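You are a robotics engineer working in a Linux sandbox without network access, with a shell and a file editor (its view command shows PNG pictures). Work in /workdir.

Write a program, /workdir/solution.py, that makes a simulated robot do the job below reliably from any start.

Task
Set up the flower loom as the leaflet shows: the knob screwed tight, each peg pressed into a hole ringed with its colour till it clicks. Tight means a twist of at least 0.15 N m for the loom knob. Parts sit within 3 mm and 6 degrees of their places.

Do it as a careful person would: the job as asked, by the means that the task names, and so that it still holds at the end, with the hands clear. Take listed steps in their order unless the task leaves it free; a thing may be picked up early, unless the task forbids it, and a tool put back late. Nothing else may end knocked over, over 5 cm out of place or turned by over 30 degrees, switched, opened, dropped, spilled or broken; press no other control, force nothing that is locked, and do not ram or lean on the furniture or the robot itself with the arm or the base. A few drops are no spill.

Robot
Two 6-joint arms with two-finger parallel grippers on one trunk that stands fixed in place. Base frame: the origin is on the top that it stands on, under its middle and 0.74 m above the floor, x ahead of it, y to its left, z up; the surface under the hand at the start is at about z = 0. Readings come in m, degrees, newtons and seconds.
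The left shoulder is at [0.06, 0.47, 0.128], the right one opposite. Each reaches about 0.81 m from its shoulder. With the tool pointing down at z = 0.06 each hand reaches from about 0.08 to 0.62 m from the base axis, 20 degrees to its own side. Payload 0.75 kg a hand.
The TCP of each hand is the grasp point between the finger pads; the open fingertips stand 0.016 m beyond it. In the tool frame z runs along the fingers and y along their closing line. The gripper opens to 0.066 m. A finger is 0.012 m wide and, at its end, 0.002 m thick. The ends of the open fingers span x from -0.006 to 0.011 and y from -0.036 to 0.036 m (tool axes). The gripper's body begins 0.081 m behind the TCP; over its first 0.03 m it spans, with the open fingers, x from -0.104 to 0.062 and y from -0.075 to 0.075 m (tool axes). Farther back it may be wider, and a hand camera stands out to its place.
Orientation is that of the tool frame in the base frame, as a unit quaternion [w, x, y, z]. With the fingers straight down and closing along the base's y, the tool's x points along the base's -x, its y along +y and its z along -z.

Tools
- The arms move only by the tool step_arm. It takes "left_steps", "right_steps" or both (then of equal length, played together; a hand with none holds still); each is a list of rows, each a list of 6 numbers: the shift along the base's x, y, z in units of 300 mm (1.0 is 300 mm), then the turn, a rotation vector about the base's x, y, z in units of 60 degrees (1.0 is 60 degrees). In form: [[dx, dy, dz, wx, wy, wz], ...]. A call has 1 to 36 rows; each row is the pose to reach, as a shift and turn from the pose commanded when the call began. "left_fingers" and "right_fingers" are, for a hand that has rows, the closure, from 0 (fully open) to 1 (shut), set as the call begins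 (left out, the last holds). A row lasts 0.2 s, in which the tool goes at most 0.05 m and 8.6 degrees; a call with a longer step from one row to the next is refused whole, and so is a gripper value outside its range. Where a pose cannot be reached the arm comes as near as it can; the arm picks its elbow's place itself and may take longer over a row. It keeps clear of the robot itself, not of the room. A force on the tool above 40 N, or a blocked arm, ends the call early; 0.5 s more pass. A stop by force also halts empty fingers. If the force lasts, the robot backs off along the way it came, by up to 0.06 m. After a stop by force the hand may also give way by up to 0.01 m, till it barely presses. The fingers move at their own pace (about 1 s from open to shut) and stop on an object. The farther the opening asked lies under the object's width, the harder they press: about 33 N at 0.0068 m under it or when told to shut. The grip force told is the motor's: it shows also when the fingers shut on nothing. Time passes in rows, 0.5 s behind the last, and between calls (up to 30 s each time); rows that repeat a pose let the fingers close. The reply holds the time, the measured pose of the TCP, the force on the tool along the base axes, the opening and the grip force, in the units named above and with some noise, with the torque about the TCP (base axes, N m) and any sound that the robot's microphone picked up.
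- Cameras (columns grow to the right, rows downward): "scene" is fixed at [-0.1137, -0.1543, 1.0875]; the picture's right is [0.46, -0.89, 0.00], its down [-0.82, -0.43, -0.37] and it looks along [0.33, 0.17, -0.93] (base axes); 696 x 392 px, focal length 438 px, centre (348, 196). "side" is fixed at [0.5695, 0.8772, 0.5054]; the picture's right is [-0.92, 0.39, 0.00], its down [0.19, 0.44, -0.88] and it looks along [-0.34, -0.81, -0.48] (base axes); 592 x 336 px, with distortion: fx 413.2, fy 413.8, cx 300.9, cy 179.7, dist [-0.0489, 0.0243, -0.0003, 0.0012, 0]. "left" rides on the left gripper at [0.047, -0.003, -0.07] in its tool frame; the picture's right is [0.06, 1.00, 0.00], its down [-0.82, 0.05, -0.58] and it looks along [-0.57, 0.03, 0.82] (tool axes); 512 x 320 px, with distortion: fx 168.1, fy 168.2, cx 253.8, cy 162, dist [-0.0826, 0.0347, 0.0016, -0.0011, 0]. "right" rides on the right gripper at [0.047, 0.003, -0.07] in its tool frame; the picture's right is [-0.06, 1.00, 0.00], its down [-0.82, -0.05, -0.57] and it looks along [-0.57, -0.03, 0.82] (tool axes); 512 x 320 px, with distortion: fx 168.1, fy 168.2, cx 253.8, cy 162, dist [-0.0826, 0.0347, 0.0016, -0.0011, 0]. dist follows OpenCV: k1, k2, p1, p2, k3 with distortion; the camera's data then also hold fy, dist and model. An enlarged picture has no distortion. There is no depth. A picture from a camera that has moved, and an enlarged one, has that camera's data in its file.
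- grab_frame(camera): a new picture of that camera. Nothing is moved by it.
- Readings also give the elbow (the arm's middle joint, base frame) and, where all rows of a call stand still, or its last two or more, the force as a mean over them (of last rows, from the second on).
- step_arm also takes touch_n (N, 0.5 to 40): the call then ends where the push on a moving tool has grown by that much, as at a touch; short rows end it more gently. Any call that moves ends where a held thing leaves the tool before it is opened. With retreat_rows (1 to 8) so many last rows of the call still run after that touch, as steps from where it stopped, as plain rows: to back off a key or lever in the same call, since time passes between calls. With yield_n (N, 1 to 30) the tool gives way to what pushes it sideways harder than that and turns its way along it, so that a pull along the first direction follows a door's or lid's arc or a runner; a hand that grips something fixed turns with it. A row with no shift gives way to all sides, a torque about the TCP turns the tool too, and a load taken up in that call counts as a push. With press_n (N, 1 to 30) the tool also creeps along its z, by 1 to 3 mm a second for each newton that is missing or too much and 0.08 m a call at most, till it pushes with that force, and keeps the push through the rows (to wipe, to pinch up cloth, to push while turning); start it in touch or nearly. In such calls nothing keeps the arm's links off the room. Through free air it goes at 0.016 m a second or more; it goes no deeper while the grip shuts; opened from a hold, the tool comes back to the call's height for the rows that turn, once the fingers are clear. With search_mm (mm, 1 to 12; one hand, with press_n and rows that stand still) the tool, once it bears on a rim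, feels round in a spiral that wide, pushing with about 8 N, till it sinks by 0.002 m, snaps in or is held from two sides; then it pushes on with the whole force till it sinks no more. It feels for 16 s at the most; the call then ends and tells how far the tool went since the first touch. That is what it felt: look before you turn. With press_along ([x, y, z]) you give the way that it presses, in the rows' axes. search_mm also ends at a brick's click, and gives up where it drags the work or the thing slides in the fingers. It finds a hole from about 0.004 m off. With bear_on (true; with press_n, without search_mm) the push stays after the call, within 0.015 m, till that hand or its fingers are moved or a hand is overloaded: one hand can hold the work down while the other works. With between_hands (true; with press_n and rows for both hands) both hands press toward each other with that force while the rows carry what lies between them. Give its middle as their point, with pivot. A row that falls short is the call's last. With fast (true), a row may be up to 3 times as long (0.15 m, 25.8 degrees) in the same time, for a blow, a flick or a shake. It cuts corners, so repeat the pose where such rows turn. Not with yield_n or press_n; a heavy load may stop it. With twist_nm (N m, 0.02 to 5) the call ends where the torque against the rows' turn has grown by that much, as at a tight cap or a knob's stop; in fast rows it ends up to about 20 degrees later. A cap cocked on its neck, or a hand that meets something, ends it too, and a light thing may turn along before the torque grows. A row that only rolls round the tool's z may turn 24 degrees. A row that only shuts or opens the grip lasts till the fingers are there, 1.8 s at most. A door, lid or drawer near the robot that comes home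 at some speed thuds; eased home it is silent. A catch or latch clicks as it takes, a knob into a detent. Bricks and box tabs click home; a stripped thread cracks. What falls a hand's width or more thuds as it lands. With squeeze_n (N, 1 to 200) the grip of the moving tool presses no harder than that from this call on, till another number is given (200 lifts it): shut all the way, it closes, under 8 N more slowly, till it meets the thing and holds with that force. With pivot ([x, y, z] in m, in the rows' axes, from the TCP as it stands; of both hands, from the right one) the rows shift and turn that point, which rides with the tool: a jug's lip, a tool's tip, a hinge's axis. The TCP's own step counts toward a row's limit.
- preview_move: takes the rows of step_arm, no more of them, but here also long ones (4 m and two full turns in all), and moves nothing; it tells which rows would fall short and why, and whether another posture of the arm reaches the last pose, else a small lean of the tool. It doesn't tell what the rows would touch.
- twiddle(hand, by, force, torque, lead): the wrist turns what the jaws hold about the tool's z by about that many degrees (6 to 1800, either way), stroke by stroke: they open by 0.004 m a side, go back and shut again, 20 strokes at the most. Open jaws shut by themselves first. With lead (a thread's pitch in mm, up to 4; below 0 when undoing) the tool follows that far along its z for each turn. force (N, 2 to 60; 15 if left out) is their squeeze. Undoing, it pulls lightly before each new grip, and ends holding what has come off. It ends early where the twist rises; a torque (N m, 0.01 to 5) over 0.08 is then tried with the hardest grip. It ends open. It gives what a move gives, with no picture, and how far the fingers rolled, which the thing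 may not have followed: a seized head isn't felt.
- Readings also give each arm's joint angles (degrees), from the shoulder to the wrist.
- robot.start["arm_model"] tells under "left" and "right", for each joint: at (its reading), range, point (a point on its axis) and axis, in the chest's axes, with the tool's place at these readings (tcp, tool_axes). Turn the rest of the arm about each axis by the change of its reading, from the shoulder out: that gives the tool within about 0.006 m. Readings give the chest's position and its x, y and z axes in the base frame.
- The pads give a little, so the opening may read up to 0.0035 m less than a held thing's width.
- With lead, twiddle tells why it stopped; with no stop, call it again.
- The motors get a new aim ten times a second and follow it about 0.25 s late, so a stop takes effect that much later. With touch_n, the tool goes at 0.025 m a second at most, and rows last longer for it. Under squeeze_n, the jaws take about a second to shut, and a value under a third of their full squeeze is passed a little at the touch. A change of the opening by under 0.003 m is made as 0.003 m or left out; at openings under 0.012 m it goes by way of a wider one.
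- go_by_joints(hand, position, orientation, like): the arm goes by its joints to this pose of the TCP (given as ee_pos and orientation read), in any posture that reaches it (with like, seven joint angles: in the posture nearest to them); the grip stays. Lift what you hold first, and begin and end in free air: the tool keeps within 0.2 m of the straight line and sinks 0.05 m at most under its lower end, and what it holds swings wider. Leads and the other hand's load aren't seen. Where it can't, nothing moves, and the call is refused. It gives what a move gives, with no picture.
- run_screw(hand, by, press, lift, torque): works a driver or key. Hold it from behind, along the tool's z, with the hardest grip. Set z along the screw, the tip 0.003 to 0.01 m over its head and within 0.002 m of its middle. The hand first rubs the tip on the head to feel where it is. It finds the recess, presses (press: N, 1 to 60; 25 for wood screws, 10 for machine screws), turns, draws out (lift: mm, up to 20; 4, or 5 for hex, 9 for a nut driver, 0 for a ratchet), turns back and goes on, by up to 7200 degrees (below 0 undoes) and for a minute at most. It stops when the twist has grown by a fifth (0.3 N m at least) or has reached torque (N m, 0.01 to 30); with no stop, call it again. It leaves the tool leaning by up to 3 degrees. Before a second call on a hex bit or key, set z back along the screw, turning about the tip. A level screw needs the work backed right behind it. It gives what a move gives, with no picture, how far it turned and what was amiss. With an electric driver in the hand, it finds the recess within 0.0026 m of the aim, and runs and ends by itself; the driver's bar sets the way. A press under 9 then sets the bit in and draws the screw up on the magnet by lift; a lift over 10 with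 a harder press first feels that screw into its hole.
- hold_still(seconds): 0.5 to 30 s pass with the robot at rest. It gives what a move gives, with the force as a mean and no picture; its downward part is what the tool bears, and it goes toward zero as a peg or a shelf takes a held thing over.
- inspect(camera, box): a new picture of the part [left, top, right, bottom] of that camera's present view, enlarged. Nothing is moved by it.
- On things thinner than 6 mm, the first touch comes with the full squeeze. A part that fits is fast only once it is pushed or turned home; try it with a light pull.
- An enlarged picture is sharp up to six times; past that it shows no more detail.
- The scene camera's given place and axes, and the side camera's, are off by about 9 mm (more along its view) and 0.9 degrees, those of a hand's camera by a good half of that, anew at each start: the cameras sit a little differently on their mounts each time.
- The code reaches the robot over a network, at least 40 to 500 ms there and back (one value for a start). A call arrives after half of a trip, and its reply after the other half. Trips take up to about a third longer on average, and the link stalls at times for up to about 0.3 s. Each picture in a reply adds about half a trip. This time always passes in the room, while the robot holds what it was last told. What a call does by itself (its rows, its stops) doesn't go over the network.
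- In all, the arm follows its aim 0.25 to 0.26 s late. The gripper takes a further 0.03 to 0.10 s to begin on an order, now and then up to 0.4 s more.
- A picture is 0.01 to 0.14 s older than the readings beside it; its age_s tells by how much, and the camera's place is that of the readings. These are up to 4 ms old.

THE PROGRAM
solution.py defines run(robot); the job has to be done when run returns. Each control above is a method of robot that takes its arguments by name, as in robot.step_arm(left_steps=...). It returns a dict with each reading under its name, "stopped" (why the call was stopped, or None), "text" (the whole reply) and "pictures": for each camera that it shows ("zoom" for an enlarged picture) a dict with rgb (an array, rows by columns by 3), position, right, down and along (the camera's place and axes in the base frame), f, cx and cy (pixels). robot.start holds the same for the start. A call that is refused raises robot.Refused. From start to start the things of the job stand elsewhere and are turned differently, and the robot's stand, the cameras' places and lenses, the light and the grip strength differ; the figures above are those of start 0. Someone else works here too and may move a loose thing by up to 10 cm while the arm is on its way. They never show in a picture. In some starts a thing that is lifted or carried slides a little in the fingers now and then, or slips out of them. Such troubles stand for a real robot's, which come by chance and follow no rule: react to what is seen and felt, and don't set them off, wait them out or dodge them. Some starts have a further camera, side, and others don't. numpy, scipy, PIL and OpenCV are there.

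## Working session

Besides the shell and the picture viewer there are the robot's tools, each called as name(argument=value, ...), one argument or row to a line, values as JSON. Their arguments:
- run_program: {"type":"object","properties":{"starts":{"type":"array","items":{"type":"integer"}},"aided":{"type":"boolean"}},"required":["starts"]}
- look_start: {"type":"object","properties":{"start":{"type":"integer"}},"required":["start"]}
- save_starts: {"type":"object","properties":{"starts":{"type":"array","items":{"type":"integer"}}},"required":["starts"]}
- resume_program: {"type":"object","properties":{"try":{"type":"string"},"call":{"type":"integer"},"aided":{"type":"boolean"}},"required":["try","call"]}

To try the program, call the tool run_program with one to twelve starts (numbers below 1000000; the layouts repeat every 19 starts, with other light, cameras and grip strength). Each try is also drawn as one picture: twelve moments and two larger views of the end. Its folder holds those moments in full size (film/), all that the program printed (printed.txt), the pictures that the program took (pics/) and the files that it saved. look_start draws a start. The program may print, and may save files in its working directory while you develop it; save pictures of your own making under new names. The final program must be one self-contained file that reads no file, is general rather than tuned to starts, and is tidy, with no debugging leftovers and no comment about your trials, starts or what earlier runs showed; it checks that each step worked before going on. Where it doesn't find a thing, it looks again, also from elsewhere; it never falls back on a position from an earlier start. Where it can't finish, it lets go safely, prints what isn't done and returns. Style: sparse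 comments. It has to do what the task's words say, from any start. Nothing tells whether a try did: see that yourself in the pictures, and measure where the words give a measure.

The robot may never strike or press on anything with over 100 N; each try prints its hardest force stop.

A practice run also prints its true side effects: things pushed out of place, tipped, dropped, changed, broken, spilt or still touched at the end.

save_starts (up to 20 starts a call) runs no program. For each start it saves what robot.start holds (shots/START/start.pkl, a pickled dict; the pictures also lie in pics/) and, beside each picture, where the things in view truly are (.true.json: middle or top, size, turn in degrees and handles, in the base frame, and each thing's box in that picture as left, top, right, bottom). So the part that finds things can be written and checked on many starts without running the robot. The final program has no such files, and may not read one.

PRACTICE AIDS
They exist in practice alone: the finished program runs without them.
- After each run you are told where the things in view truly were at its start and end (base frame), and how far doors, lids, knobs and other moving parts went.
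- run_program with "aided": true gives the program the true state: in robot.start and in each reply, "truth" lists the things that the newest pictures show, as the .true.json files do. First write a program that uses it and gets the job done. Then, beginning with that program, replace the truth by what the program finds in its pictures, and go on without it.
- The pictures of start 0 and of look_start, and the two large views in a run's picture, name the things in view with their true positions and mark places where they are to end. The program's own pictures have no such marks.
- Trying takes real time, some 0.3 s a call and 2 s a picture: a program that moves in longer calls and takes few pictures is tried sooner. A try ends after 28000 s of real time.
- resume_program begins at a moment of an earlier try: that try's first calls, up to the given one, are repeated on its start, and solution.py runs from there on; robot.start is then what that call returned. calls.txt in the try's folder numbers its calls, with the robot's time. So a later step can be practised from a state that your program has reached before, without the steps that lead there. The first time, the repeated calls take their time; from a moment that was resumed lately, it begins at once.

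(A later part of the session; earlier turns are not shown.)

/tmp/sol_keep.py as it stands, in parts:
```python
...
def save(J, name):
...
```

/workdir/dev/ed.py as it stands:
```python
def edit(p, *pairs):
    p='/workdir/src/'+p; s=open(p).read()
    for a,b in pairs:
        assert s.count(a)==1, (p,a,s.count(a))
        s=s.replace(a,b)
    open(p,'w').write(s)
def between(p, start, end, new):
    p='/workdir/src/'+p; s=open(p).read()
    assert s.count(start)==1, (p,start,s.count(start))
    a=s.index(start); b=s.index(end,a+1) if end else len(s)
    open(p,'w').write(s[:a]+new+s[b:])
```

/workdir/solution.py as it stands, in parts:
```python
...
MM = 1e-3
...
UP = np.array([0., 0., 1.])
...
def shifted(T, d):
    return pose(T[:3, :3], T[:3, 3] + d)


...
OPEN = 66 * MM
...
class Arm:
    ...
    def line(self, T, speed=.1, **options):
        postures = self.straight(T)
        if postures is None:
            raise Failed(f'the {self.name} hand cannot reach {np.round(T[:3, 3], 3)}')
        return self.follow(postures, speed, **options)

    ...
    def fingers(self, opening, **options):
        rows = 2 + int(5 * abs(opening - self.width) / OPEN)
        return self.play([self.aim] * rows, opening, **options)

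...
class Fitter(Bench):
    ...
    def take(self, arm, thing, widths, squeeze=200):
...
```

```bash
cd /workdir && ls && grep -n "def take_by_ends" -A48 src/j_pegs.py && tail -30 solution.py
```

```text
build.sh
dev
final.sh
hand.pk
ks.sh
lg.sh
mont.py
pic.py
pics
ps.sh
res.sh
runs
shots
sm.sh
solution.py
src
start0
v
169:    def take_by_ends(self, arm, peg):
170-        """Turns the fingers into line with the peg first, lest its pin wedge between a finger and the rack."""
171-        T = arm.fk(arm.goal)
172-        skew = wrap(np.arctan2(*peg.T[1::-1, 2]) - np.arctan2(*T[1::-1, 1]), np.pi)
173-        note('skew', skew / DEG)
174-        if abs(skew) > 3 * DEG:
175-            arm.line(nudged(T, np.r_[0, 0, 0, UP * np.clip(skew, -6 * DEG, 6 * DEG)]), .03)
176-        self.take(arm, peg, (45.5, 49), squeeze=14)
177-
178-    def take_peg(self, arm, grasp):
179-        peg, opening, kind = grasp.peg, grasp.opening, grasp.kind
180-        if not kind:
181-            raise Failed(f'a {peg.colour} peg is out of reach')
182-        peg.tried.append(grasp.T)
183-        self.move(arm, backed(grasp.T, .04), opening=opening, rest=3)
184-        T = self.trace_peg(peg, peg.T, [arm.look(peg.middle, .035)], (4 * MM, 4 * MM, .15 * MM, .1, .02))
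185-        note('hover', (PEG.middle(T) - peg.middle) * 1e3, T[:3, 2] * 100)
186-        G, peg.T = T @ inv(peg.T) @ grasp.T, T
187-        self.reach(arm, peg, G, opening, 14 * MM, 1.3 * MM if opening > 20 * MM else .9 * MM)
188-        if kind == 'ends':
189-            self.take_by_ends(arm, peg)
190-        else:
191-            self.take(arm, peg, (3 if kind == 'any' else 5, 13))
192-        arm.line(shifted(arm.T, (-peg.T[:3, 2] if kind == 'head' else UP) * .04), .06)
193-        self.check_hold(arm)
194-
195-    def lay_peg_down(self, arm):
196-        axis = arm.grip[:3, 2]
197-        arm.held.visits, arm.held.tried = 0, []
198-        slope = lambda lean: abs((rot([0, lean, 0]) @ axis)[2]) + abs(lean) / 20
199-        self.lay_down(arm, min(np.arange(-40, 41, 2) * DEG, key=slope))
200-
201-    def meetings(self, giver, lean):
202-        """Poses of the peg in which it can pass from hand to hand, the best first."""
203-        taker, key = self.other(giver), (giver.name, lean)
204-        if key not in self.known_meetings:
205-            options = []
206-            for x, y, z, yaw, dip, spin in itertools.product((.18, .26, .34), (.02, .1, .18), (.13, .17), range(0, 141, 20),
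207-                                                             (20, 35, 50, 65), (-50, -25, 0, 25, 50)):
208-                axis = polar(np.cos(dip * DEG), yaw * DEG * giver.side, -np.sin(dip * DEG))
209-                P = pose(rot(axis * spin * DEG) @ axes(-UP, axis), np.array([x, y * giver.side, z]) - axis * 25 * MM)
210-                postures = [giver.ik(P @ pose(axes([0, 0, -1], [1, 0, 0]), UP * 25 * MM)), taker.ik(P @ head_grasp(lean))]
211-                if all(q is not None and q[4] > 38 * DEG for q in postures):
212-                    cost = sum(.5 * abs(q[3]) + .2 * abs(q[5]) + .5 * abs(q[4] - 80 * DEG) + 30 * (arm.stretch(q) - .37) ** 2
213-                               for arm, q in zip((giver, taker), postures))
214-                    options.append((cost + 8 * z - 5 * min(dist(P[:2, 3], self.base[:2, 3]), .17), P))
215-            self.known_meetings[key] = [P for _, P in sorted(options, key=lambda option: option[0])]
216-        return self.known_meetings[key]
217-
def checkpoint(J, name):
    J.sightings = J.tips = None
    name = name + ('_%d' % _R.t if name == 'look round' or name in [n for n, *_ in J.steps()] else '')
    save(J, name.replace('press in ', '').replace(' peg ', '').replace('put on the ', '').replace(' ', '_'))
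    if name == LAST: raise SystemExit
STOP_AT_FAILURE, LAST, MAX_FAILURES, _F = False, None, 8, []
_run = globals().get('run')
def run(robot):
    try: _run(Tap(robot))
    except SystemExit: pass
    import resource; u = resource.getrusage(resource.RUSAGE_SELF); note('END cpu', u.ru_utime, 'MB', u.ru_maxrss // 1024)
def resumed(path, last=None, stop=False):
    def run(robot):
        global LAST, STOP_AT_FAILURE
        LAST, STOP_AT_FAILURE = last, stop
        try: restore('/workdir/runs/' + path + '.pkl', Tap(robot)).work()
        except SystemExit: pass
    return run
_take = Fitter.take
def take_shot(self, arm, thing, widths, squeeze=200):
    if squeeze == 14: arm.look(apply(arm.T, TIP), .045)
    try: return _take(self, arm, thing, widths, squeeze)
    finally:
        if squeeze == 14: arm.look(apply(arm.T, TIP), .045)
Fitter.take = take_shot
_lay = Pegger.lay_peg_down
def lay_shot(self, arm):
    arm.look(apply(arm.T, TIP), .08); _lay(self, arm); raise SystemExit
Pegger.lay_peg_down = lay_shot
run = resumed('056_start77/purple4', 'press in red peg 1', True)
```

resume_program(
  try="056_start77",
  call=423,
)

```text
start 77: the program ran to its end; ended at 1030 s after 21 calls; force stops 0; side effects: none; picture: runs/058_start77/film.png
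truly, at the start (base frame, m): loom base middle [0.293, -0.001, 0.035], turned 27.0 degrees; loom ring middle [0.413, 0.32, 0.013], turned -90.0 degrees; loom disc middle [0.421, -0.233, 0.021], turned -147.0 degrees; loom knob middle [0.24, -0.405, 0.013], turned -12.0 degrees; loom peg middle [0.147, -0.26, 0.006], turned 47.0 degrees; loom peg middle [0.285, 0.207, 0.01], turned -76.0 degrees; loom peg middle [0.202, 0.239, 0.006], turned 165.0 degrees; loom peg middle [0.491, -0.355, 0.012], turned 61.0 degrees; loom peg middle [0.24, 0.392, 0.032], turned -90.0 degrees; loom peg middle [0.255, -0.194, 0.012], turned 86.0 degrees; loom peg middle [0.5, -0.398, 0.01], turned -84.0 degrees; loom peg middle [0.297, 0.433, 0.009], turned 135.0 degrees; loom peg middle [0.087, 0.202, 0.006], turned -17.0 degrees; loom peg middle [0.325, -0.176, 0.008], turned 100.0 degrees; loom peg middle [0.258, 0.35, 0.03], turned 91.0 degrees; loom peg middle [0.199, -0.29, 0.006], turned 76.0 degrees
truly, at the end (base frame, m): loom base middle [0.292, -0.003, 0.035], turned 26.0 degrees; loom ring middle [0.292, -0.003, 0.035], turned -154.0 degrees; loom disc middle [0.292, -0.003, 0.043], turned -153.0 degrees; loom knob middle [0.292, -0.003, 0.068], turned 61.0 degrees; loom peg middle [0.147, -0.26, 0.006], turned 47.0 degrees; loom peg middle [0.285, 0.207, 0.01], turned -75.0 degrees; loom peg middle [0.202, 0.239, 0.006], turned 165.0 degrees; loom peg middle [0.491, -0.355, 0.012], turned 61.0 degrees; loom peg middle [0.24, 0.392, 0.032], turned -90.0 degrees; loom peg middle [0.255, -0.194, 0.012], turned 86.0 degrees; loom peg middle [0.5, -0.398, 0.01], turned -84.0 degrees; loom peg middle [0.297, 0.433, 0.009], turned 136.0 degrees; loom peg middle [0.264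, -0.036, 0.055], turned 98.0 degrees; loom peg middle [0.325, -0.176, 0.008], turned 99.0 degrees; loom peg middle [0.259, 0.025, 0.055], turned -156.0 degrees; loom peg middle [0.199, -0.29, 0.006], turned 76.0 degrees
```

```bash
cd /workdir && cat runs/058_start77/printed.txt | head -60; ls runs/058_start77/pics | head -30
```

```text
476_zoom.json
476_zoom.png
478_zoom.json
478_zoom.png
481_zoom.json
481_zoom.png
486_zoom.json
486_zoom.png
488_zoom.json
488_zoom.png
490_zoom.json
490_zoom.png
```

```bash
cd /workdir && ls -la runs/058_start77; ./lg.sh 058_start77 | head -50; cat lg.sh
```

```text
total 1660
drwxr-xr-x   4 agent agent    4096 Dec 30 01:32 .
drwxr-xr-x 148 agent agent    4096 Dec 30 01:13 ..
-rw-r--r--   1 agent agent    9042 Jan  1  1970 calls.txt
drwxr-xr-x   2 agent agent    4096 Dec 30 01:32 film
-rw-r--r--   1 agent agent 1539571 Jan  1  1970 film.png
-rw-r--r--   1 agent agent     355 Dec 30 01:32 log.txt
drwxr-xr-x   2 agent agent    4096 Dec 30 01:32 pics
-rw-r--r--   1 agent agent       0 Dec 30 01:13 printed.txt
-rw-r--r--   1 agent agent  124568 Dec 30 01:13 solution.py
 0.0 STEP press in red peg 1
 983.6 pegs red [260.5 316. 12.6] [20.3 -97.9 -1.1] before 1
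 983.6 plan red ends 58.0 -3.3 [2. 1.4 14.4 1.8 40.] tool z [-0.2 1.1 -100.]
 997.1 hover [-0.8 -0.1 -0.1] [20.1 -98. -0.3]
1004.3 reach [0.3 1.5 -0.1]
1004.3 skew 14.0
1009.5 take peg width 46.7
1027.3 released [0.9 0. -0.1] heard: snap
#!/bin/bash
sed 's/np.float64//g; s/  */ /g; s/\[ /[/g; s/ \]/]/g' /workdir/runs/$1/log.txt | grep -v "${2:- trace}" | cut -c1-${3:-220}
```

```bash
cd /workdir && python3 - <<'E'
from PIL import Image
import glob
fs=sorted(glob.glob('runs/058_start77/pics/*.png'))
ims=[Image.open(f).convert('RGB').resize((420,420)) for f in fs]
W=Image.new('RGB',(420*3,420*2))
for i,im in enumerate(ims): W.paste(im,((i%3)*420,(i//3)*420))
W.save('v/a.png')
E
```

```text
(no output)
```

View /workdir/v/a.png

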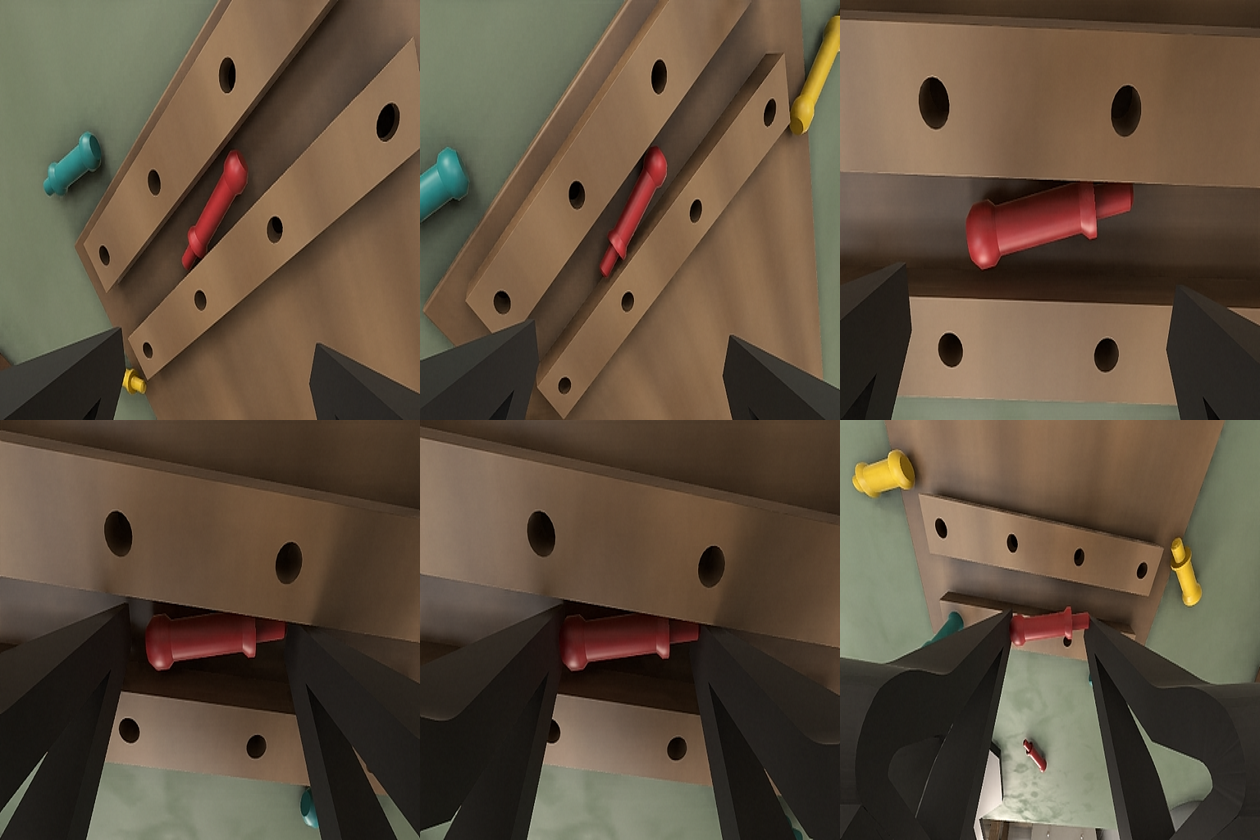

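```bash
cd /workdir && grep -n "def withdraw" -B2 -A22 src/h_job.py src/i_steps.py; grep -n "def reach" -A45 src/i_steps.py; cat src/k_run.py
```

```text
11:    def reach(self, arm, thing, G, opening, gap=16 * MM, across=1.3 * MM, lead=True):
12-        """Goes down from above to the grasp G."""
13-        if lead:
14-            arm.glide(backed(G, gap + 10 * MM), .08, opening=opening)
15-        arm.line_up(backed(G, gap), G[:3, 2], across)
16-        arm.creep(G)
17-        if 1.2 * MM < abs(arm.miss(G)[2]) < 3.5 * MM and arm.miss(G)[2] * arm.stiffness() > -6:
18-            arm.creep(backed(G, np.clip(arm.miss(G)[2], -2.5 * MM, 2.5 * MM)))
19-        if arm.miss(G)[2] < -1.5 * MM:
20-            arm.line(backed(G, -arm.miss(G)[2]), .04)
21-        before = arm.miss(G)  #dev
22-        if dist(arm.miss(G) * [1, 1, .75], 0) > 4.5 * MM:
23-            note('take blocked', before * 1e3)
24-            raise Failed(f'the fingers did not get to the {thing.part.name}')
25-        note('reach', before * 1e3)
26-
27-    def take(self, arm, thing, widths, squeeze=200):
28-        arm.fingers(0, squeeze_n=squeeze)
29-        note('take', thing.part.name, 'width', arm.width * 1e3)
30-        if not widths[0] * MM < arm.width < widths[1] * MM:
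31-            raise Failed(f'the fingers missed the {thing.part.name}')
32-        arm.held, arm.grip, arm.clasp = thing, inv(arm.T) @ thing.T, arm.width
33-        if thing.part in (PEG, KNOB):
34-            arm.grip[1, 3] -= thing.part.middle(arm.grip)[1]
35-
36-    def check_hold(self, arm):
37-        if arm.width < arm.clasp / 2:
38-            thing, arm.held = arm.held, None
39-            if thing.part is PEG:
40-                thing.T = PEG.at(PEG.middle(arm.T @ arm.grip) * [1, 1, 0] + UP * 10 * MM, [1, 0, 0])
41-            raise (Failed if thing.part is PEG else Lost)(f'the {thing.part.name} slipped out of the {arm.name} hand')
42-
43-    def release(self, arm, opening, rise=.04):
44-        thing, arm.held, T = arm.held, None, arm.T
45-        thing.T = T @ arm.grip
46-        arm.relax(arm.q, 1.5)
47-        arm.fingers(opening)
48-        note('  released', apply(inv(T) @ arm.T, TIP) * 1e3 - TIP * 1e3, arm.heard)
49-        arm.line(backed(T, rise))
50-
51-    def free_spots(self, arm):
52-        """Places on the table or a tray with nothing near them, the nearest first."""
53-        patch = np.vstack([polar(r, np.arange(12) * np.pi / 6, 3 * MM) for r in (8 * MM, 20 * MM, 32 * MM, 42 * MM)])
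54-        blocks = self.obstacles()
55-        spots = np.array(list(itertools.product(np.arange(.06, .5, .02), np.arange(.1, .46, .02) * arm.side, (0, 6 * MM))))
56-        for spot in sorted(spots, key=lambda spot: dist(spot, arm.T[:3, 3])):
--
343:    def reach_for_knob(self, arm, yaw):
344-        """Brings the open fingers round the knob on the stud."""
345-        self.move(arm, backed(self.knob_grasp(yaw), .045), opening=40 * MM, rest=3)
346-        view = arm.look(self.wheels[DISC].middle, DISC.radius + .02)
347-        self.follow_loom(view)
348-        if KNOB.overlap(self.knob.T, [(view, knob_mask(view, self.knob.middle))]) < .4:
349-            self.mounted.remove(self.knob)
350-            raise Lost('the knob is not on the stud')
351-        arm.glide(backed(self.knob_grasp(yaw), .032))
352-        arm.line_up(backed(self.knob_grasp(yaw), .022), -UP, MM)
353-        arm.glide(self.knob_grasp(yaw))
354-
355-    def close_on_knob(self, arm, yaw, squeeze):
356-        self.follow_loom(arm.look(self.wheels[DISC].middle, DISC.radius + .02), .8)
357-        for _ in range(2):
358-            if dist(arm.miss(self.knob_grasp(yaw)) * [1, .7, .6], 0) > 1.3 * MM:
359-                arm.glide(self.knob_grasp(yaw))
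360-        arm.relax(arm.goal, 3.5 if self.strokes < 4 else 1.5)
361-        arm.fingers(0, squeeze_n=squeeze)
362-        note('  shut', apply(arm.T - self.knob_grasp(yaw), TIP) * 1e3, arm.force)
363-        if arm.width < 20 * MM:
364-            raise Stopped('the fingers missed the knob')
365-
366-    def tighten_knob(self):
367-        """Runs the knob down with a grip so light that it slips before the loom turns, and tries now and then to tighten it."""
368-        arm, stroke = self.by_reach(self.knob.middle)[0], 240 * DEG
369-        yaw = np.arctan2(*(self.knob.middle - arm.shoulder)[1::-1]) + stroke / 2
370-        self.reach_for_knob(arm, yaw)
371-        for _ in range(24):
372-            self.strokes += 1
373-            try:
374-                self.close_on_knob(arm, yaw, np.clip(self.strokes / 3, 4.5, 8))
375-                if self.strokes > 10 and self.strokes % 2:
376-                    self.tight = self.wrench(arm) > .22
377-                else:
378-                    arm.roll(stroke)
379-                    note('stroke', self.strokes, arm.width * 1e3, (apply(arm.T - self.knob_grasp(yaw), TIP)) * 1e3, arm.twist)
380-                arm.fingers(40 * MM, squeeze_n=200)
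381-            except Stopped:
382-                arm.fingers(40 * MM, squeeze_n=200)
383-                arm.line(shifted(arm.T, UP * .04))
384-                self.reach_for_knob(arm, yaw)
385-                continue
386-            if self.tight:
387-                arm.line(shifted(arm.T, UP * .04))
388-                self.knob.T = self.knob_seat(KNOB_TIGHT)


# ---------------------------------------------------------------- the job

class Job(Pegger):
    def missing(self):
        count = lambda colour: sum(peg.colour == colour for peg in [*self.pegs, *self.seated.values()])
        return self.knob is None or any(count(colour) < 4 for colour in COLOURS)

    def look_round(self):
        """Takes stock of the table; looks from more places while something is missing."""
        before, spread = self.pegs, .025 * self.calibrated
        views = [] if self.calibrated else self.prepare()
        self.calibrated = True
        for places in SURVEYS:
            if not views or places is not SURVEYS[0]:
                views += [view for arm in self.arms for view in self.survey(arm, places, spread=spread)]
            try:
                self.take_stock(views)
                if self.mounted:
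                    arm = self.by_reach(self.base[:3, 3])[0]
                    self.study_loom(arm)
                    if self.missing():
                        self.study_pegs(arm, self.base[:3, 3] + UP * WHEEL_TOP, .13)
            except Lost:
                if places is SURVEYS[-1]:
                    raise
                continue
            if not self.missing():
                break
        for peg in self.pegs:
            peg.inherit(before)
        note('stock', [sum(p.colour == c for p in self.pegs) for c in COLOURS], self.knob and self.knob.middle * 1e3)
        self.unsure = False

    def check_pegs(self):
        views = self.study_loom(self.by_reach(self.base[:3, 3])[0])
        for hole in list(self.seated):
            self.check_peg(hole, views)
        self.checked = True

    def steps(self, presses=3):
        """What is still to do, in the leaflet's order; a peg that does not click is pressed so many times."""
        steps = [(f'put on the {wheel.name}', self.mount_wheel, wheel)
                 for wheel in (RING, DISC) if self.wheels.get(wheel) not in self.mounted]
        steps += [('put on the knob', self.set_knob)] * (self.knob not in self.mounted)
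        steps += [('screw the knob tight', self.tighten_knob)] * (not self.tight)
        for colour in COLOURS:
            own = [(hole, peg) for hole, peg in self.seated.items() if peg.colour == colour]
            steps += [(f'make {colour} peg {k + 1} click', self.press_home, hole)
                      for k, (hole, peg) in enumerate(own) if not peg.clicked and peg.presses < presses]
            steps += [(f'press in {colour} peg {k + 1}', self.fit_peg, colour) for k in range(len(own), 4)]
        return steps + [('check the pegs', self.check_pegs)] * (not self.checked)

    def put_back(self, arm):
        if arm.held.part is PEG:
            return self.lay_peg_down(arm)
        T = arm.held.T @ inv(arm.grip)
        self.move(arm, shifted(T, UP * .05), speed=.1)
        arm.glide(shifted(T, UP * .015))
        arm.line(T, .03)
        self.release(arm, 44 * MM)

    def set_down_here(self, arm):
        """Lowers the hand till it meets something, and lets go."""
        T = arm.T
        while arm.T[2, 3] < T[2, 3] + 7 * MM and T[2, 3] > .02 and arm.straight(shifted(T, -UP * 8 * MM)):
            T = shifted(T, -UP * 8 * MM)
            arm.line(T, .04)
        self.release(arm, min(arm.width + 14 * MM, OPEN))

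    def regrip(self, arm):
        arm.fingers(0)
        self.check_hold(arm)

    def withdraw(self, arm):
        if arm.gripping and not arm.held:
            arm.fingers(min(arm.width + 12 * MM, OPEN), squeeze_n=200)
        ways = [shifted(arm.T, UP * .04), backed(arm.T, .04)]
        for T in ways if arm.held else ways[::-1]:
            if not arm.parked and arm.straight(T):
                return arm.line(T, .06)

    def attempt(self, name, action, *what):
        try:
            action(*what)
            return True
        except Exception as trouble:
            print(f'Could not {name} this time: {trouble}.')
            explain(trouble)
            self.unsure |= isinstance(trouble, Lost)
            return False

    def clear_hands(self):
        """Puts down what the hands hold, and takes them out of the way."""
        for action in (self.regrip, self.withdraw, self.put_back, self.set_down_here, self.park):
            for arm in sorted(self.arms, key=lambda arm: bool(arm.held)):
                if arm.held or action in (self.withdraw, self.park):
                    self.attempt(f'clear the {arm.name} hand', action, arm)

    def work(self):
        attempts = Counter()
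        while self.steps():
            step = ('look round', self.look_round) if self.unsure else self.steps()[0]
            name = self.steps()[0][0]
            attempts[name] += 2 if self.unsure else 1
            if attempts[name] > 16:
                break
            note('STEP', step[0])
            self.setbacks = attempts[name] // 2
            if not self.attempt(*step):
                self.unsure |= attempts[name] % 5 == 0
                self.clear_hands()
            else: checkpoint(self, step[0])  #dev
        self.clear_hands()


def run(robot):
    job = Job(robot)
    job.work()
    undone = [name for name, *_ in job.steps(presses=np.inf)]
    print('Not done: ' + '; '.join(undone) + '.' if undone else 'The loom is set up.')
```

```bash
cd /workdir && tail -32 runs/057_start77/solution.py; ./lg.sh 057_start77; cat final.sh build.sh
```

```text
import numpy as np
from PIL import Image
def run(robot):
    k=[0]
    def shot(tag,r=None):
        p=robot.inspect(camera='left',box=[130,90,380,246])['pictures']['zoom']['rgb']
        Image.fromarray(p).save(f'x{k[0]}_{tag}.png'); k[0]+=1
        if r: print(tag,r['left_ee_pos'],r['left_gripper_width'],r['left_ft_force'],r['left_finger_force'],r['stopped'])
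    still=[[0]*6]
    shot('down')
    shot('shut',robot.step_arm(left_steps=still*6,left_fingers=1.,squeeze_n=14))
    shot('open54',robot.step_arm(left_steps=still*3,left_fingers=1-54/66,squeeze_n=200))
    shot('up10',robot.step_arm(left_steps=[[0,0,.01/.3,0,0,0]]*4))
    shot('open66',robot.step_arm(left_steps=still*3,left_fingers=0.))
    shot('up30',robot.step_arm(left_steps=[[0,0,.02/.3,0,0,0]]*4))
#!/bin/bash
# final.sh : build solution.py without the development lines
cd /workdir; cat src/*.py | grep -v '^ *\(note\|explain\)(' | grep -v '#dev$' > solution.py
python3 -c "import ast;ast.parse(open('solution.py').read())"; python3 -m pyflakes solution.py 2>/dev/null; wc -l solution.py; grep -n 'note(\|checkpoint\|explain(\|debug' solution.py; md5sum solution.py
#!/bin/bash
# build.sh [dev files...]
cd /workdir; cat src/*.py > solution.py
for f in "$@"; do cat dev/$f.py >> solution.py; done
python3 -c "import ast;ast.parse(open('solution.py').read())"; wc -l solution.pysed: can't read /workdir/runs/057_start77/log.txt: No such file or directory
```

```bash
cd /workdir/dev && python3 - <<'E'
from ed import *
edit('j_pegs.py',("""        self.take(arm, peg, (45.5, 49), squeeze=14)
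""","""        try:
            self.take(arm, peg, (45.5, 49), squeeze=14)
        except Failed:
            arm.fingers(min(arm.width + 12 * MM, OPEN), squeeze_n=200)
            arm.line(shifted(arm.T, UP * 8 * MM), .03)
            arm.fingers(OPEN)
            raise
"""))
E
cd /workdir; ./final.sh; sed -n 1,480p solution.py
```

```text
2358 solution.py
1130:    def explain(batches, near, least):
1144:    doubted = [T for T in known if not explain([[T, PEG.at(PEG.middle(T), -T[:3, 2])]], left, .8)]
1163:        if not explain(batches + [peg_guesses(view, px, z) for z in levels[1:]], near, .4):
fe4ce89a30f8257f7805cccd5e45931f  solution.py
"""Assembles the flower loom: ring, disc and knob, then the pegs colour by colour."""
import copy
import itertools
from collections import Counter, namedtuple
from contextlib import suppress

import cv2
import numpy as np
from numpy.linalg import inv
from scipy import ndimage
from scipy.optimize import least_squares, minimize
from scipy.spatial.distance import cdist

MM = 1e-3
DEG = np.pi / 180
UP = np.array([0., 0., 1.])
DOWN = np.diag([-1., 1., -1.])


class Failed(Exception):
    pass


class Lost(Failed):
    """A thing has to be sought all over the table."""


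class Stopped(Failed):
    """The robot ended a move early."""


# ---------------------------------------------------------------- geometry

def unit(v):
    return np.asarray(v, float) / np.linalg.norm(v)


def rot(v):
    return cv2.Rodrigues(np.asarray(v, float))[0]


def rotvec(R):
    return cv2.Rodrigues(np.ascontiguousarray(R[:3, :3], float))[0].ravel()


def pose(R=np.eye(3), p=(0, 0, 0)):
    T = np.eye(4)
    T[:3, :3], T[:3, 3] = R, p
    return T


def flat(x, y, z, yaw):
    return pose(rot(UP * yaw), (x, y, z))


def apply(T, points):
    return np.asarray(points) @ T[:3, :3].T + T[:3, 3]


def shifted(T, d):
    return pose(T[:3, :3], T[:3, 3] + d)


def backed(T, d):
    return shifted(T, -T[:3, 2] * d)


def nudged(T, x):
    return pose(rot(x[3:6]) @ T[:3, :3], T[:3, 3] + x[:3])


def difference(A, B):
    return np.r_[A[:3, 3] - B[:3, 3], rotvec(A[:3, :3] @ B[:3, :3].T)]


def axes(x, z):
    z = unit(z)
    y = unit(np.cross(z, x))
    return np.c_[np.cross(y, z), y, z]


def yaw_of(T):
    return np.arctan2(T[1, 0], T[0, 0])


def tilt_of(T):
    return np.arccos(np.clip(T[2, 2], -1, 1))


def levelled(T):
    return flat(*T[:3, 3], yaw_of(T))


def wrap(angle, period=2 * np.pi):
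    return (angle + period / 2) % period - period / 2


def polar(radius, angles, z=0.):
    angles = np.asarray(angles, float)
    return np.stack([radius * np.cos(angles), radius * np.sin(angles), np.full_like(angles, z)], -1)


def dist(a, b):
    return np.linalg.norm(np.asarray(a) - b, axis=-1)


def quaternion_matrix(q):
    w, x, y, z = unit(q)
    return np.array([[1 - 2 * (y * y + z * z), 2 * (x * y - w * z), 2 * (x * z + w * y)],
                     [2 * (x * y + w * z), 1 - 2 * (x * x + z * z), 2 * (y * z - w * x)],
                     [2 * (x * z - w * y), 2 * (y * z + w * x), 1 - 2 * (x * x + y * y)]])


def quaternion(R):
    v = rotvec(R)
    angle = np.linalg.norm(v)
    return np.r_[np.cos(angle / 2), v * np.sinc(angle / (2 * np.pi)) / 2]


def solve(misses, x, scales, rounds=25):
    """Damped least squares; `scales` are sizes of comparable weight for the unknowns."""
    r, damping = misses(x), 1e-3
    for _ in range(rounds):
        J = np.array([(misses(x + d * .02) - r) / .02 for d in np.diag(scales)]).T
        H = J.T @ J
        for _ in range(6):
            step = -np.linalg.solve(H + damping * np.diag(np.diag(H) + 1e-6), J.T @ r)
            trial = misses(x + step * scales)
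            if trial @ trial < r @ r:
                break
            damping *= 8
        else:
            break
        x, r, damping = x + step * scales, trial, damping / 4
        if np.abs(step).max() < .02:
            break
    return x, r @ r

# ---------------------------------------------------------------- pictures

# Each colour by u and v, the logarithms of red and of blue over green.
HUES = dict(purple=lambda u, v: np.minimum(v / .25, (u + .1) / .1),
            red=lambda u, v: np.minimum((u + .6 * v) / .5, (u - v) / .3),
            teal=lambda u, v: -u / .4,
            yellow=lambda u, v: (-v - .7 * np.maximum(u, 0)) / .55,
            wood=lambda u, v: u / .1)


def camera_pose(picture):
    return pose(axes(picture['right'], picture['along']), picture['position'])


def grown(mask, pixels):
    return (cv2.distanceTransform(1 - mask, cv2.DIST_L2, 3) <= pixels).astype(np.uint8)


def blobs(mask, least):
    """The pixels of each patch of a mask with at least that area."""
    count, labels, stats, _ = cv2.connectedComponentsWithStats(mask.astype(np.uint8))
    return [np.argwhere(labels == k)[:, ::-1] for k in range(1, count) if stats[k, 4] >= least]


def touching(mask, other):
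    """The patches of a mask that overlap the other mask."""
    labels = cv2.connectedComponents(mask)[1]
    return np.isin(labels, labels[(mask & other) > 0]).astype(np.uint8)


class View:
    """An undistorted picture with the pose of its camera."""

    def __init__(self, picture, T, arm=None, q=None):
        self.rgb, self.f, self.T, self.arm, self.q = picture['rgb'], picture['f'], T, arm, q
        self.centre = np.array([picture['cx'], picture['cy']])
        self.size = np.array(self.rgb.shape[1::-1])
        self.hidden = np.zeros(self.rgb.shape[:2], np.uint8)
        self.balance((0, 0))

    def balance(self, tint):
        self.tint, self._scores = tint, None

    def without(self, mask):
        view = copy.copy(self)
        view.hidden = self.hidden | mask
        return view

    def project(self, points):
        c = apply(inv(self.T), points)
        return c[..., :2] / np.maximum(c[..., 2:], 1e-3) * self.f + self.centre

    def shows(self, points, margin=0):
        px = self.project(points)
        return ((px >= margin) & (px <= self.size - 1 - margin)).all(-1)

    def clear(self, point, margin=8):
        return self.shows(point, margin) and not self.sample(self.hidden, self.project([point]))[0]

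    def steepness(self, point):
        return unit(self.T[:3, 3] - point)[2]

    def rays(self, px):
        n = (np.asarray(px, float) - self.centre) / self.f
        d = np.concatenate([n, np.ones_like(n[..., :1])], -1) @ self.T[:3, :3].T
        return d / np.linalg.norm(d, axis=-1, keepdims=True)

    def on_plane(self, px, z):
        d = self.rays(px)
        return self.T[:3, 3] + d * (z - self.T[2, 3]) / np.minimum(d[..., 2:], -1e-3)

    def scale(self, point):
        """Pixels per metre at a point."""
        return self.f / max(apply(inv(self.T), point)[2], 1e-3)

    def score(self, colour):
        """Above 1 where a pixel has that colour, whatever its brightness."""
        if self._scores is None:
            smooth = cv2.GaussianBlur(self.rgb.astype(np.float32), (0, 0), .7)
            log = np.log(smooth + 4)
            self._scores = dict(u=log[..., 0] - log[..., 1] - float(self.tint[0]),
                                v=log[..., 2] - log[..., 1] - float(self.tint[1]),
                                light=smooth.max(-1), pale=smooth.min(-1))
        if colour in self._scores:
            return self._scores[colour]
        score = HUES[colour](self._scores['u'], self._scores['v'])
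        return score if colour == 'wood' else score * np.clip(self._scores['light'] / 30, 0, 1)

    def sample(self, image, px):
        return ndimage.map_coordinates(image, [px[..., 1], px[..., 0]], order=1, mode='nearest')

    def mask(self, colour):
        return (self.score(colour) > 1).astype(np.uint8)

    def edge(self, mask, within, count):
        """Points on the edge of a mask, where the picture is half way between the colours on both sides."""
        contours, _ = cv2.findContours(mask & grown(within, 3), cv2.RETR_EXTERNAL, cv2.CHAIN_APPROX_NONE)
        px = np.vstack([c[:, 0] for c in contours] + [np.zeros((0, 2))])
        px = px[((px > 3) & (px < self.size - 4)).all(1) & (self.sample(within & ~self.hidden, px) > .5)]
        px = px[np.linspace(0, len(px) - 1, min(count, len(px))).astype(int)]
        soft = cv2.GaussianBlur(mask.astype(np.float32), (0, 0), 2)
        inward = np.stack([self.sample(cv2.Sobel(soft, cv2.CV_32F, *d), px) for d in ((1, 0), (0, 1))], -1)
        inward /= dist(inward, 0)[:, None] + 1e-9
        steps = np.linspace(-3, 3, 13)[:, None]
        for _ in range(2):
            across = px[:, None] - inward[:, None] * steps
            colours = np.stack([self.sample(self.rgb[..., k].astype(np.float32), across) for k in range(3)], -1)
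            colours -= colours[:, -2:].mean(1, keepdims=True)
            contrast = colours[:, :2].mean(1)
            share = np.einsum('nkc,nc->nk', colours, contrast) / (dist(contrast, 0)[:, None] ** 2 + 1)
            px = px - inward * (np.clip(share, -.2, 1.2).mean(1, keepdims=True) - .5) * 6.5
        return px[dist(contrast, 0) > 14]

    def slopes(self, blur):
        """How the logarithm of each colour changes to the right and downward."""
        smooth = np.log(cv2.GaussianBlur(self.rgb.astype(np.float32), (0, 0), blur) + 8)
        return [cv2.Sobel(smooth, cv2.CV_32F, *way) * np.float32(blur / 3.2) * (1 - self.hidden[..., None])
                for way in ((1, 0), (0, 1))]

    def outline(self, mask, within, count=120):
        return self.T[:3, 3], self.rays(self.edge(mask, within, count))

    def hull(self, points):
        mask = np.zeros(self.rgb.shape[:2], np.uint8)
        px = np.clip(self.project(points), -4000, 4000)
        cv2.fillConvexPoly(mask, cv2.convexHull(np.round(px).astype(np.int32)), 1)
        return mask

    def rims(self, colour):
        """Middles and diameters, in pixels, of the whole coloured rims round holes."""
        contours, tree = cv2.findContours(self.mask(colour), cv2.RETR_CCOMP, cv2.CHAIN_APPROX_NONE)
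        found = []
        for i, contour in enumerate(contours):
            px = contour[:, 0]
            if tree[0, i, 3] >= 0 or tree[0, i, 2] < 0 or len(px) < 16:
                continue
            if px.min() < 1 or (px > self.size - 2).any():
                continue
            middle, (minor, major), _ = cv2.fitEllipse(contour)
            if minor > .35 * major and abs(cv2.contourArea(contour) / (np.pi * minor * major / 4) - 1) < .035:
                found.append((*middle, major))
        return np.array(found).reshape(-1, 3)


# ---------------------------------------------------------------- the parts

RIM = 8.5 * MM
PLATE, PLATE_TOP, WHEEL_TOP, STUD_TOP = 98 * MM, 28 * MM, 42 * MM, 70 * MM


class Rims:
    """Holes with coloured rims, in the plane z = 0."""

    def __init__(self, holes, tints):
        self.holes, self.tints = np.array(holes), np.array(tints)

    def spot(self, view, T, reach):
        """The whole rims that show near where this pose puts them, as (hole numbers, pixels)."""
        holes, index, px = apply(T, self.holes), [], []
        for colour in sorted(set(self.tints)):
            for *middle, size in view.rims(colour):
                away = np.where(self.tints == colour, dist(view.project(holes), middle), np.inf)
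                scale = view.scale(holes[away.argmin()])
                if away.min() < reach * scale and .7 < size / scale / (2 * RIM) < 1.8:
                    index.append(away.argmin())
                    px.append(middle)
        return np.array(index, int), np.array(px)

    def misses(self, T, view, index, px):
        """How far, in mm, the rims were seen from where this pose puts them."""
        holes = apply(T, self.holes[index])
        return ((view.project(holes) - px) / view.scale(holes.mean(0)) / MM).ravel()

    def landings(self, T, eye, rays, colour):
        """For rays at rims of one colour: where each lands, from the nearest hole, and that hole's number."""
        eye, rays = apply(inv(T), eye), rays @ T[:3, :3]
        points, own = eye - rays * eye[2] / rays[:, 2:], np.flatnonzero(self.tints == colour)
        index = own[cdist(points, self.holes[own]).argmin(1)]
        return (points - self.holes[index])[:, :2], index

    def gaps(self, T, outlines):
        return np.concatenate([dist(self.landings(T, *outline)[0], 0) - RIM for outline in outlines])

    def trace(self, T, views, give, reach):
        """Fits the pose to all that shows of the rims' edges; returns it and the share seen of each rim."""
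        start, give, scales = T, np.array(give), np.repeat([MM, .01], 3)
        edges = [(*view.outline(view.mask(colour), 1 - view.hidden, 3000), colour)
                 for view in views for colour in sorted(set(self.tints))]
        whole = [(view, *found) for view in views for found in [self.spot(view, T, reach)] if len(found[0])]
        few = sum(len(index) for _, index, _ in whole) < 3
        steps = np.linspace(-reach, reach, 2 * int(reach / (1.5 * MM)) + 1)
        guesses = [np.array([a, b, 0, 0, 0, 0]) for a in steps for b in steps if few]
        if whole:
            misses = lambda x: np.concatenate([self.misses(nudged(start, x), *sighting) for sighting in whole]
                                              + [.15 * x / give])
            guesses.append(least_squares(misses, np.zeros(6), x_scale=give, loss='soft_l1', f_scale=.3).x)
        sparse = [(eye, rays[::len(rays) // 250 + 1], colour) for eye, rays, colour in edges]
        x = max(guesses, key=lambda x: np.exp(-(self.gaps(nudged(start, x), sparse) / MM) ** 2).sum())
        for band in (2.2 * MM, MM):
            outlines = []
            for eye, rays, colour in edges:
                rays = rays[np.abs(self.gaps(nudged(start, x), [(eye, rays, colour)])) < band]
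                outlines.append((eye, rays[::len(rays) // 200 + 1], colour))

            def misses(x):
                gaps = self.gaps(nudged(start, x), outlines) / (band / 3)
                return np.r_[.3 * gaps / np.hypot(1, gaps), x / give]

            x, _ = solve(misses, x, scales, 12)
        seen = np.zeros((len(self.holes), 12), bool)
        for outline in outlines:
            points, index = self.landings(nudged(start, x), *outline)
            on = np.abs(dist(points, 0) - RIM) < .5 * MM
            seen[index[on], (np.arctan2(*points[on].T) // (np.pi / 6)).astype(int) % 12] = True
        return nudged(start, x), seen.mean(1)


class Wheel(Rims):
    """The ring or the disc. Its frame lies in its top face, with x through a hole of the first colour."""

    def __init__(self, name, colours, circle, turn, tubes):
        super().__init__(polar(circle, np.arange(8) * np.pi / 4), colours * 4)
        self.name, self.colours, self.circle, self.turn = name, colours, circle, turn
        self.tubes = np.array(tubes) * MM
        self.radius = self.tubes[0, 0]
        self.balls = np.c_[polar(circle, np.arange(24) * np.pi / 12, -7 * MM), [13 * MM] * 24]

    def middle(self, T):
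        return T[:3, 3]

    def cover(self, view, T):
        rims = [polar(r, np.arange(24) * np.pi / 12, z) for r, *ends, _ in self.tubes for z in ends]
        return view.hull(apply(T, np.vstack(rims)))

    def match(self, view, z, yaw=0.):
        """The wheel's pose, taken as level at height z, and its rims as (hole numbers, pixels)."""
        rims = np.array([(k, *r) for k, colour in enumerate(self.colours) for r in view.rims(colour)]).reshape(-1, 4)
        places = view.on_plane(rims[:, 1:3], z)
        sizes = np.array([r[3] / view.scale(p) / (2 * RIM) for r, p in zip(rims, places)])
        keep = (sizes > .7) & (sizes < 1.8)
        kind, px, xy = rims[keep, 0].astype(int), rims[keep, 1:3], places[keep] @ [1, 1j, 0]
        model = self.holes @ [1, 1j, 0]
        best = (2, None, None)
        for i, j in itertools.combinations(range(len(xy)), 2):
            for k in range(kind[j], 8, 2):
                if k == kind[i]:
                    continue
                turn = (xy[j] - xy[i]) / (model[k] - model[kind[i]])
                if abs(abs(turn) - 1) > .15:
                    continue
                gaps = np.abs(xy[:, None] - xy[i] - turn * (model - model[kind[i]]))
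                gaps[kind[:, None] != np.arange(8) % 2] = 1
                misses = gaps.min(1) / (.15 * self.circle)
                quality = np.clip(1 - misses ** 2, 0, 1).sum()
                if quality > best[0] + 1e-6:
                    best = (quality, misses < 1, gaps.argmin(1))
        if best[0] < 2.5:
            return None
        xy, px, index = xy[best[1]], px[best[1]], best[2][best[1]]
        turn = np.angle(np.vdot(model[index] - model[index].mean(), xy - xy.mean()))
        middle = xy.mean() - np.exp(1j * turn) * model[index].mean()
        quarters = int(np.round(wrap(turn - yaw) / (np.pi / 2)))
        return flat(middle.real, middle.imag, z, turn - quarters * np.pi / 2), (index + 2 * quarters) % 8, px


RING = Wheel('ring', ('teal', 'yellow'), 75 * MM, 0, [(88, -14, 0, 62)])
DISC = Wheel('disc', ('purple', 'red'), 43 * MM, 22.5 * DEG, [(56, -14, 0, 0), (15, 0, 16, 0)])


class Solid:
    """A turned part, given by its outline (mm along z from the top, mm of radius)."""

    CELL, PAD = .2 * MM, 30 * MM

    def __init__(self, name, outline, tubes):
        self.name, self.outline, self.tubes = name, np.array(outline) * MM, np.array(tubes) * MM
        self.length, self.radius = self.outline.max(0)
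        shape = np.round((self.outline.max(0) + [2 * self.PAD, self.PAD]) / self.CELL).astype(int)
        cells = np.moveaxis(np.indices(shape), 0, -1) * self.CELL - [self.PAD, 0]
        corners = np.vstack([[0, 0], self.outline, [self.length, 0]])
        self.depth = np.min([dist(cells, a + np.clip((cells - a) @ (b - a) / ((b - a) @ (b - a)), 0, 1)[..., None] * (b - a))
                             for a, b in zip(corners, corners[1:])], 0)
        self.depth[cells[..., 1] < np.interp(cells[..., 0], *self.outline.T, left=-1, right=-1)] *= -1
        self.balls = np.array([(0, 0, s, self.radius) for s in np.linspace(self.radius, self.length - self.radius, 7)])

    def middle(self, T):
        return T[:3, 3] + T[:3, 2] * self.length / 2

    def at(self, middle, axis):
        axis = unit(axis)
        return pose(axes(UP if abs(axis[2]) < .9 else [1, 0, 0], axis), middle - axis * self.length / 2)

    def gaps(self, T, eye, rays):
        """How far each ray passes from the surface; below 0 where it cuts the part."""
        eye, rays = apply(inv(T), eye), rays @ T[:3, :3]
        reach = np.hypot(self.length / 2, self.radius)
        t = rays @ (UP * self.length / 2 - eye)
        for span in (np.linspace(-reach, reach, 31), np.linspace(-reach, reach, 13) / 18):
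            x, y, z = (eye[k] + (t[:, None] + span) * rays[:, k:k + 1] for k in range(3))
            cells = [(z + self.PAD) / self.CELL, np.hypot(x, y) / self.CELL]
            depth = ndimage.map_coordinates(self.depth, cells, order=1, mode='nearest')
            t = t + span[depth.argmin(1)]
        return depth.min(1)

    def cover(self, view, T):
        """The pixels that the part takes up."""
        rings = [apply(T, polar(r, np.arange(16) * np.pi / 8, s)) for s, r in self.outline]
        return np.bitwise_or.reduce([view.hull(np.vstack(pair)) for pair in zip(rings, rings[1:])])

    def slid(self, T, view, mask, reach):
        """The pose moved across the line of sight to where the part covers the mask best."""
        scale, cover = view.scale(self.middle(T)), self.cover(view, T)
        pattern, pad = np.float32(2 * cover) - grown(cover, 1.5 * MM * scale), int(reach * scale)
        fit = cv2.matchTemplate(np.float32(np.pad(mask & ~view.hidden, pad)), pattern, cv2.TM_CCORR)
        return shifted(T, view.T[:3, :2] @ (np.array(cv2.minMaxLoc(fit)[3]) - pad) / scale)

    def fit(self, T, outlines, give, coarse=True):
        """Moves the part till it touches the rays of the outlines, given as (eye, rays)."""
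        middle = self.middle(T)

        def posed(x):
            R = T[:3, :3] @ rot([x[3], x[4], 0])
            return pose(R, middle + x[:3] - R[:, 2] * self.length / 2)

        def misses(x, scale):
            gaps = np.concatenate([self.gaps(posed(x), eye, rays) for eye, rays in outlines]) / scale
            return np.r_[np.sign(gaps) * np.sqrt(np.log1p(gaps ** 2)) if scale > MM else gaps / np.hypot(1, gaps), x / give]

        x = np.zeros(5)
        for scale in [2 * MM] * coarse + [.6 * MM]:
            x, _ = solve(lambda x: misses(x, scale), x, np.repeat([MM, .04], [3, 2]), 12)
        return posed(x)

    def overlap(self, T, shots, margin=0.):
        """The share that the part and, up to a margin round it, the masks have in common; shots are (view, mask)."""
        both = either = 0
        for view, mask in shots:
            cover, scale = self.cover(view, T), view.scale(self.middle(T))
            both += (cover & mask & ~view.hidden).sum() / scale ** 2
            either += ((cover | mask & grown(cover, margin * scale)) & ~view.hidden).sum() / scale ** 2
        return both / (either + (5 * MM) ** 2)
```

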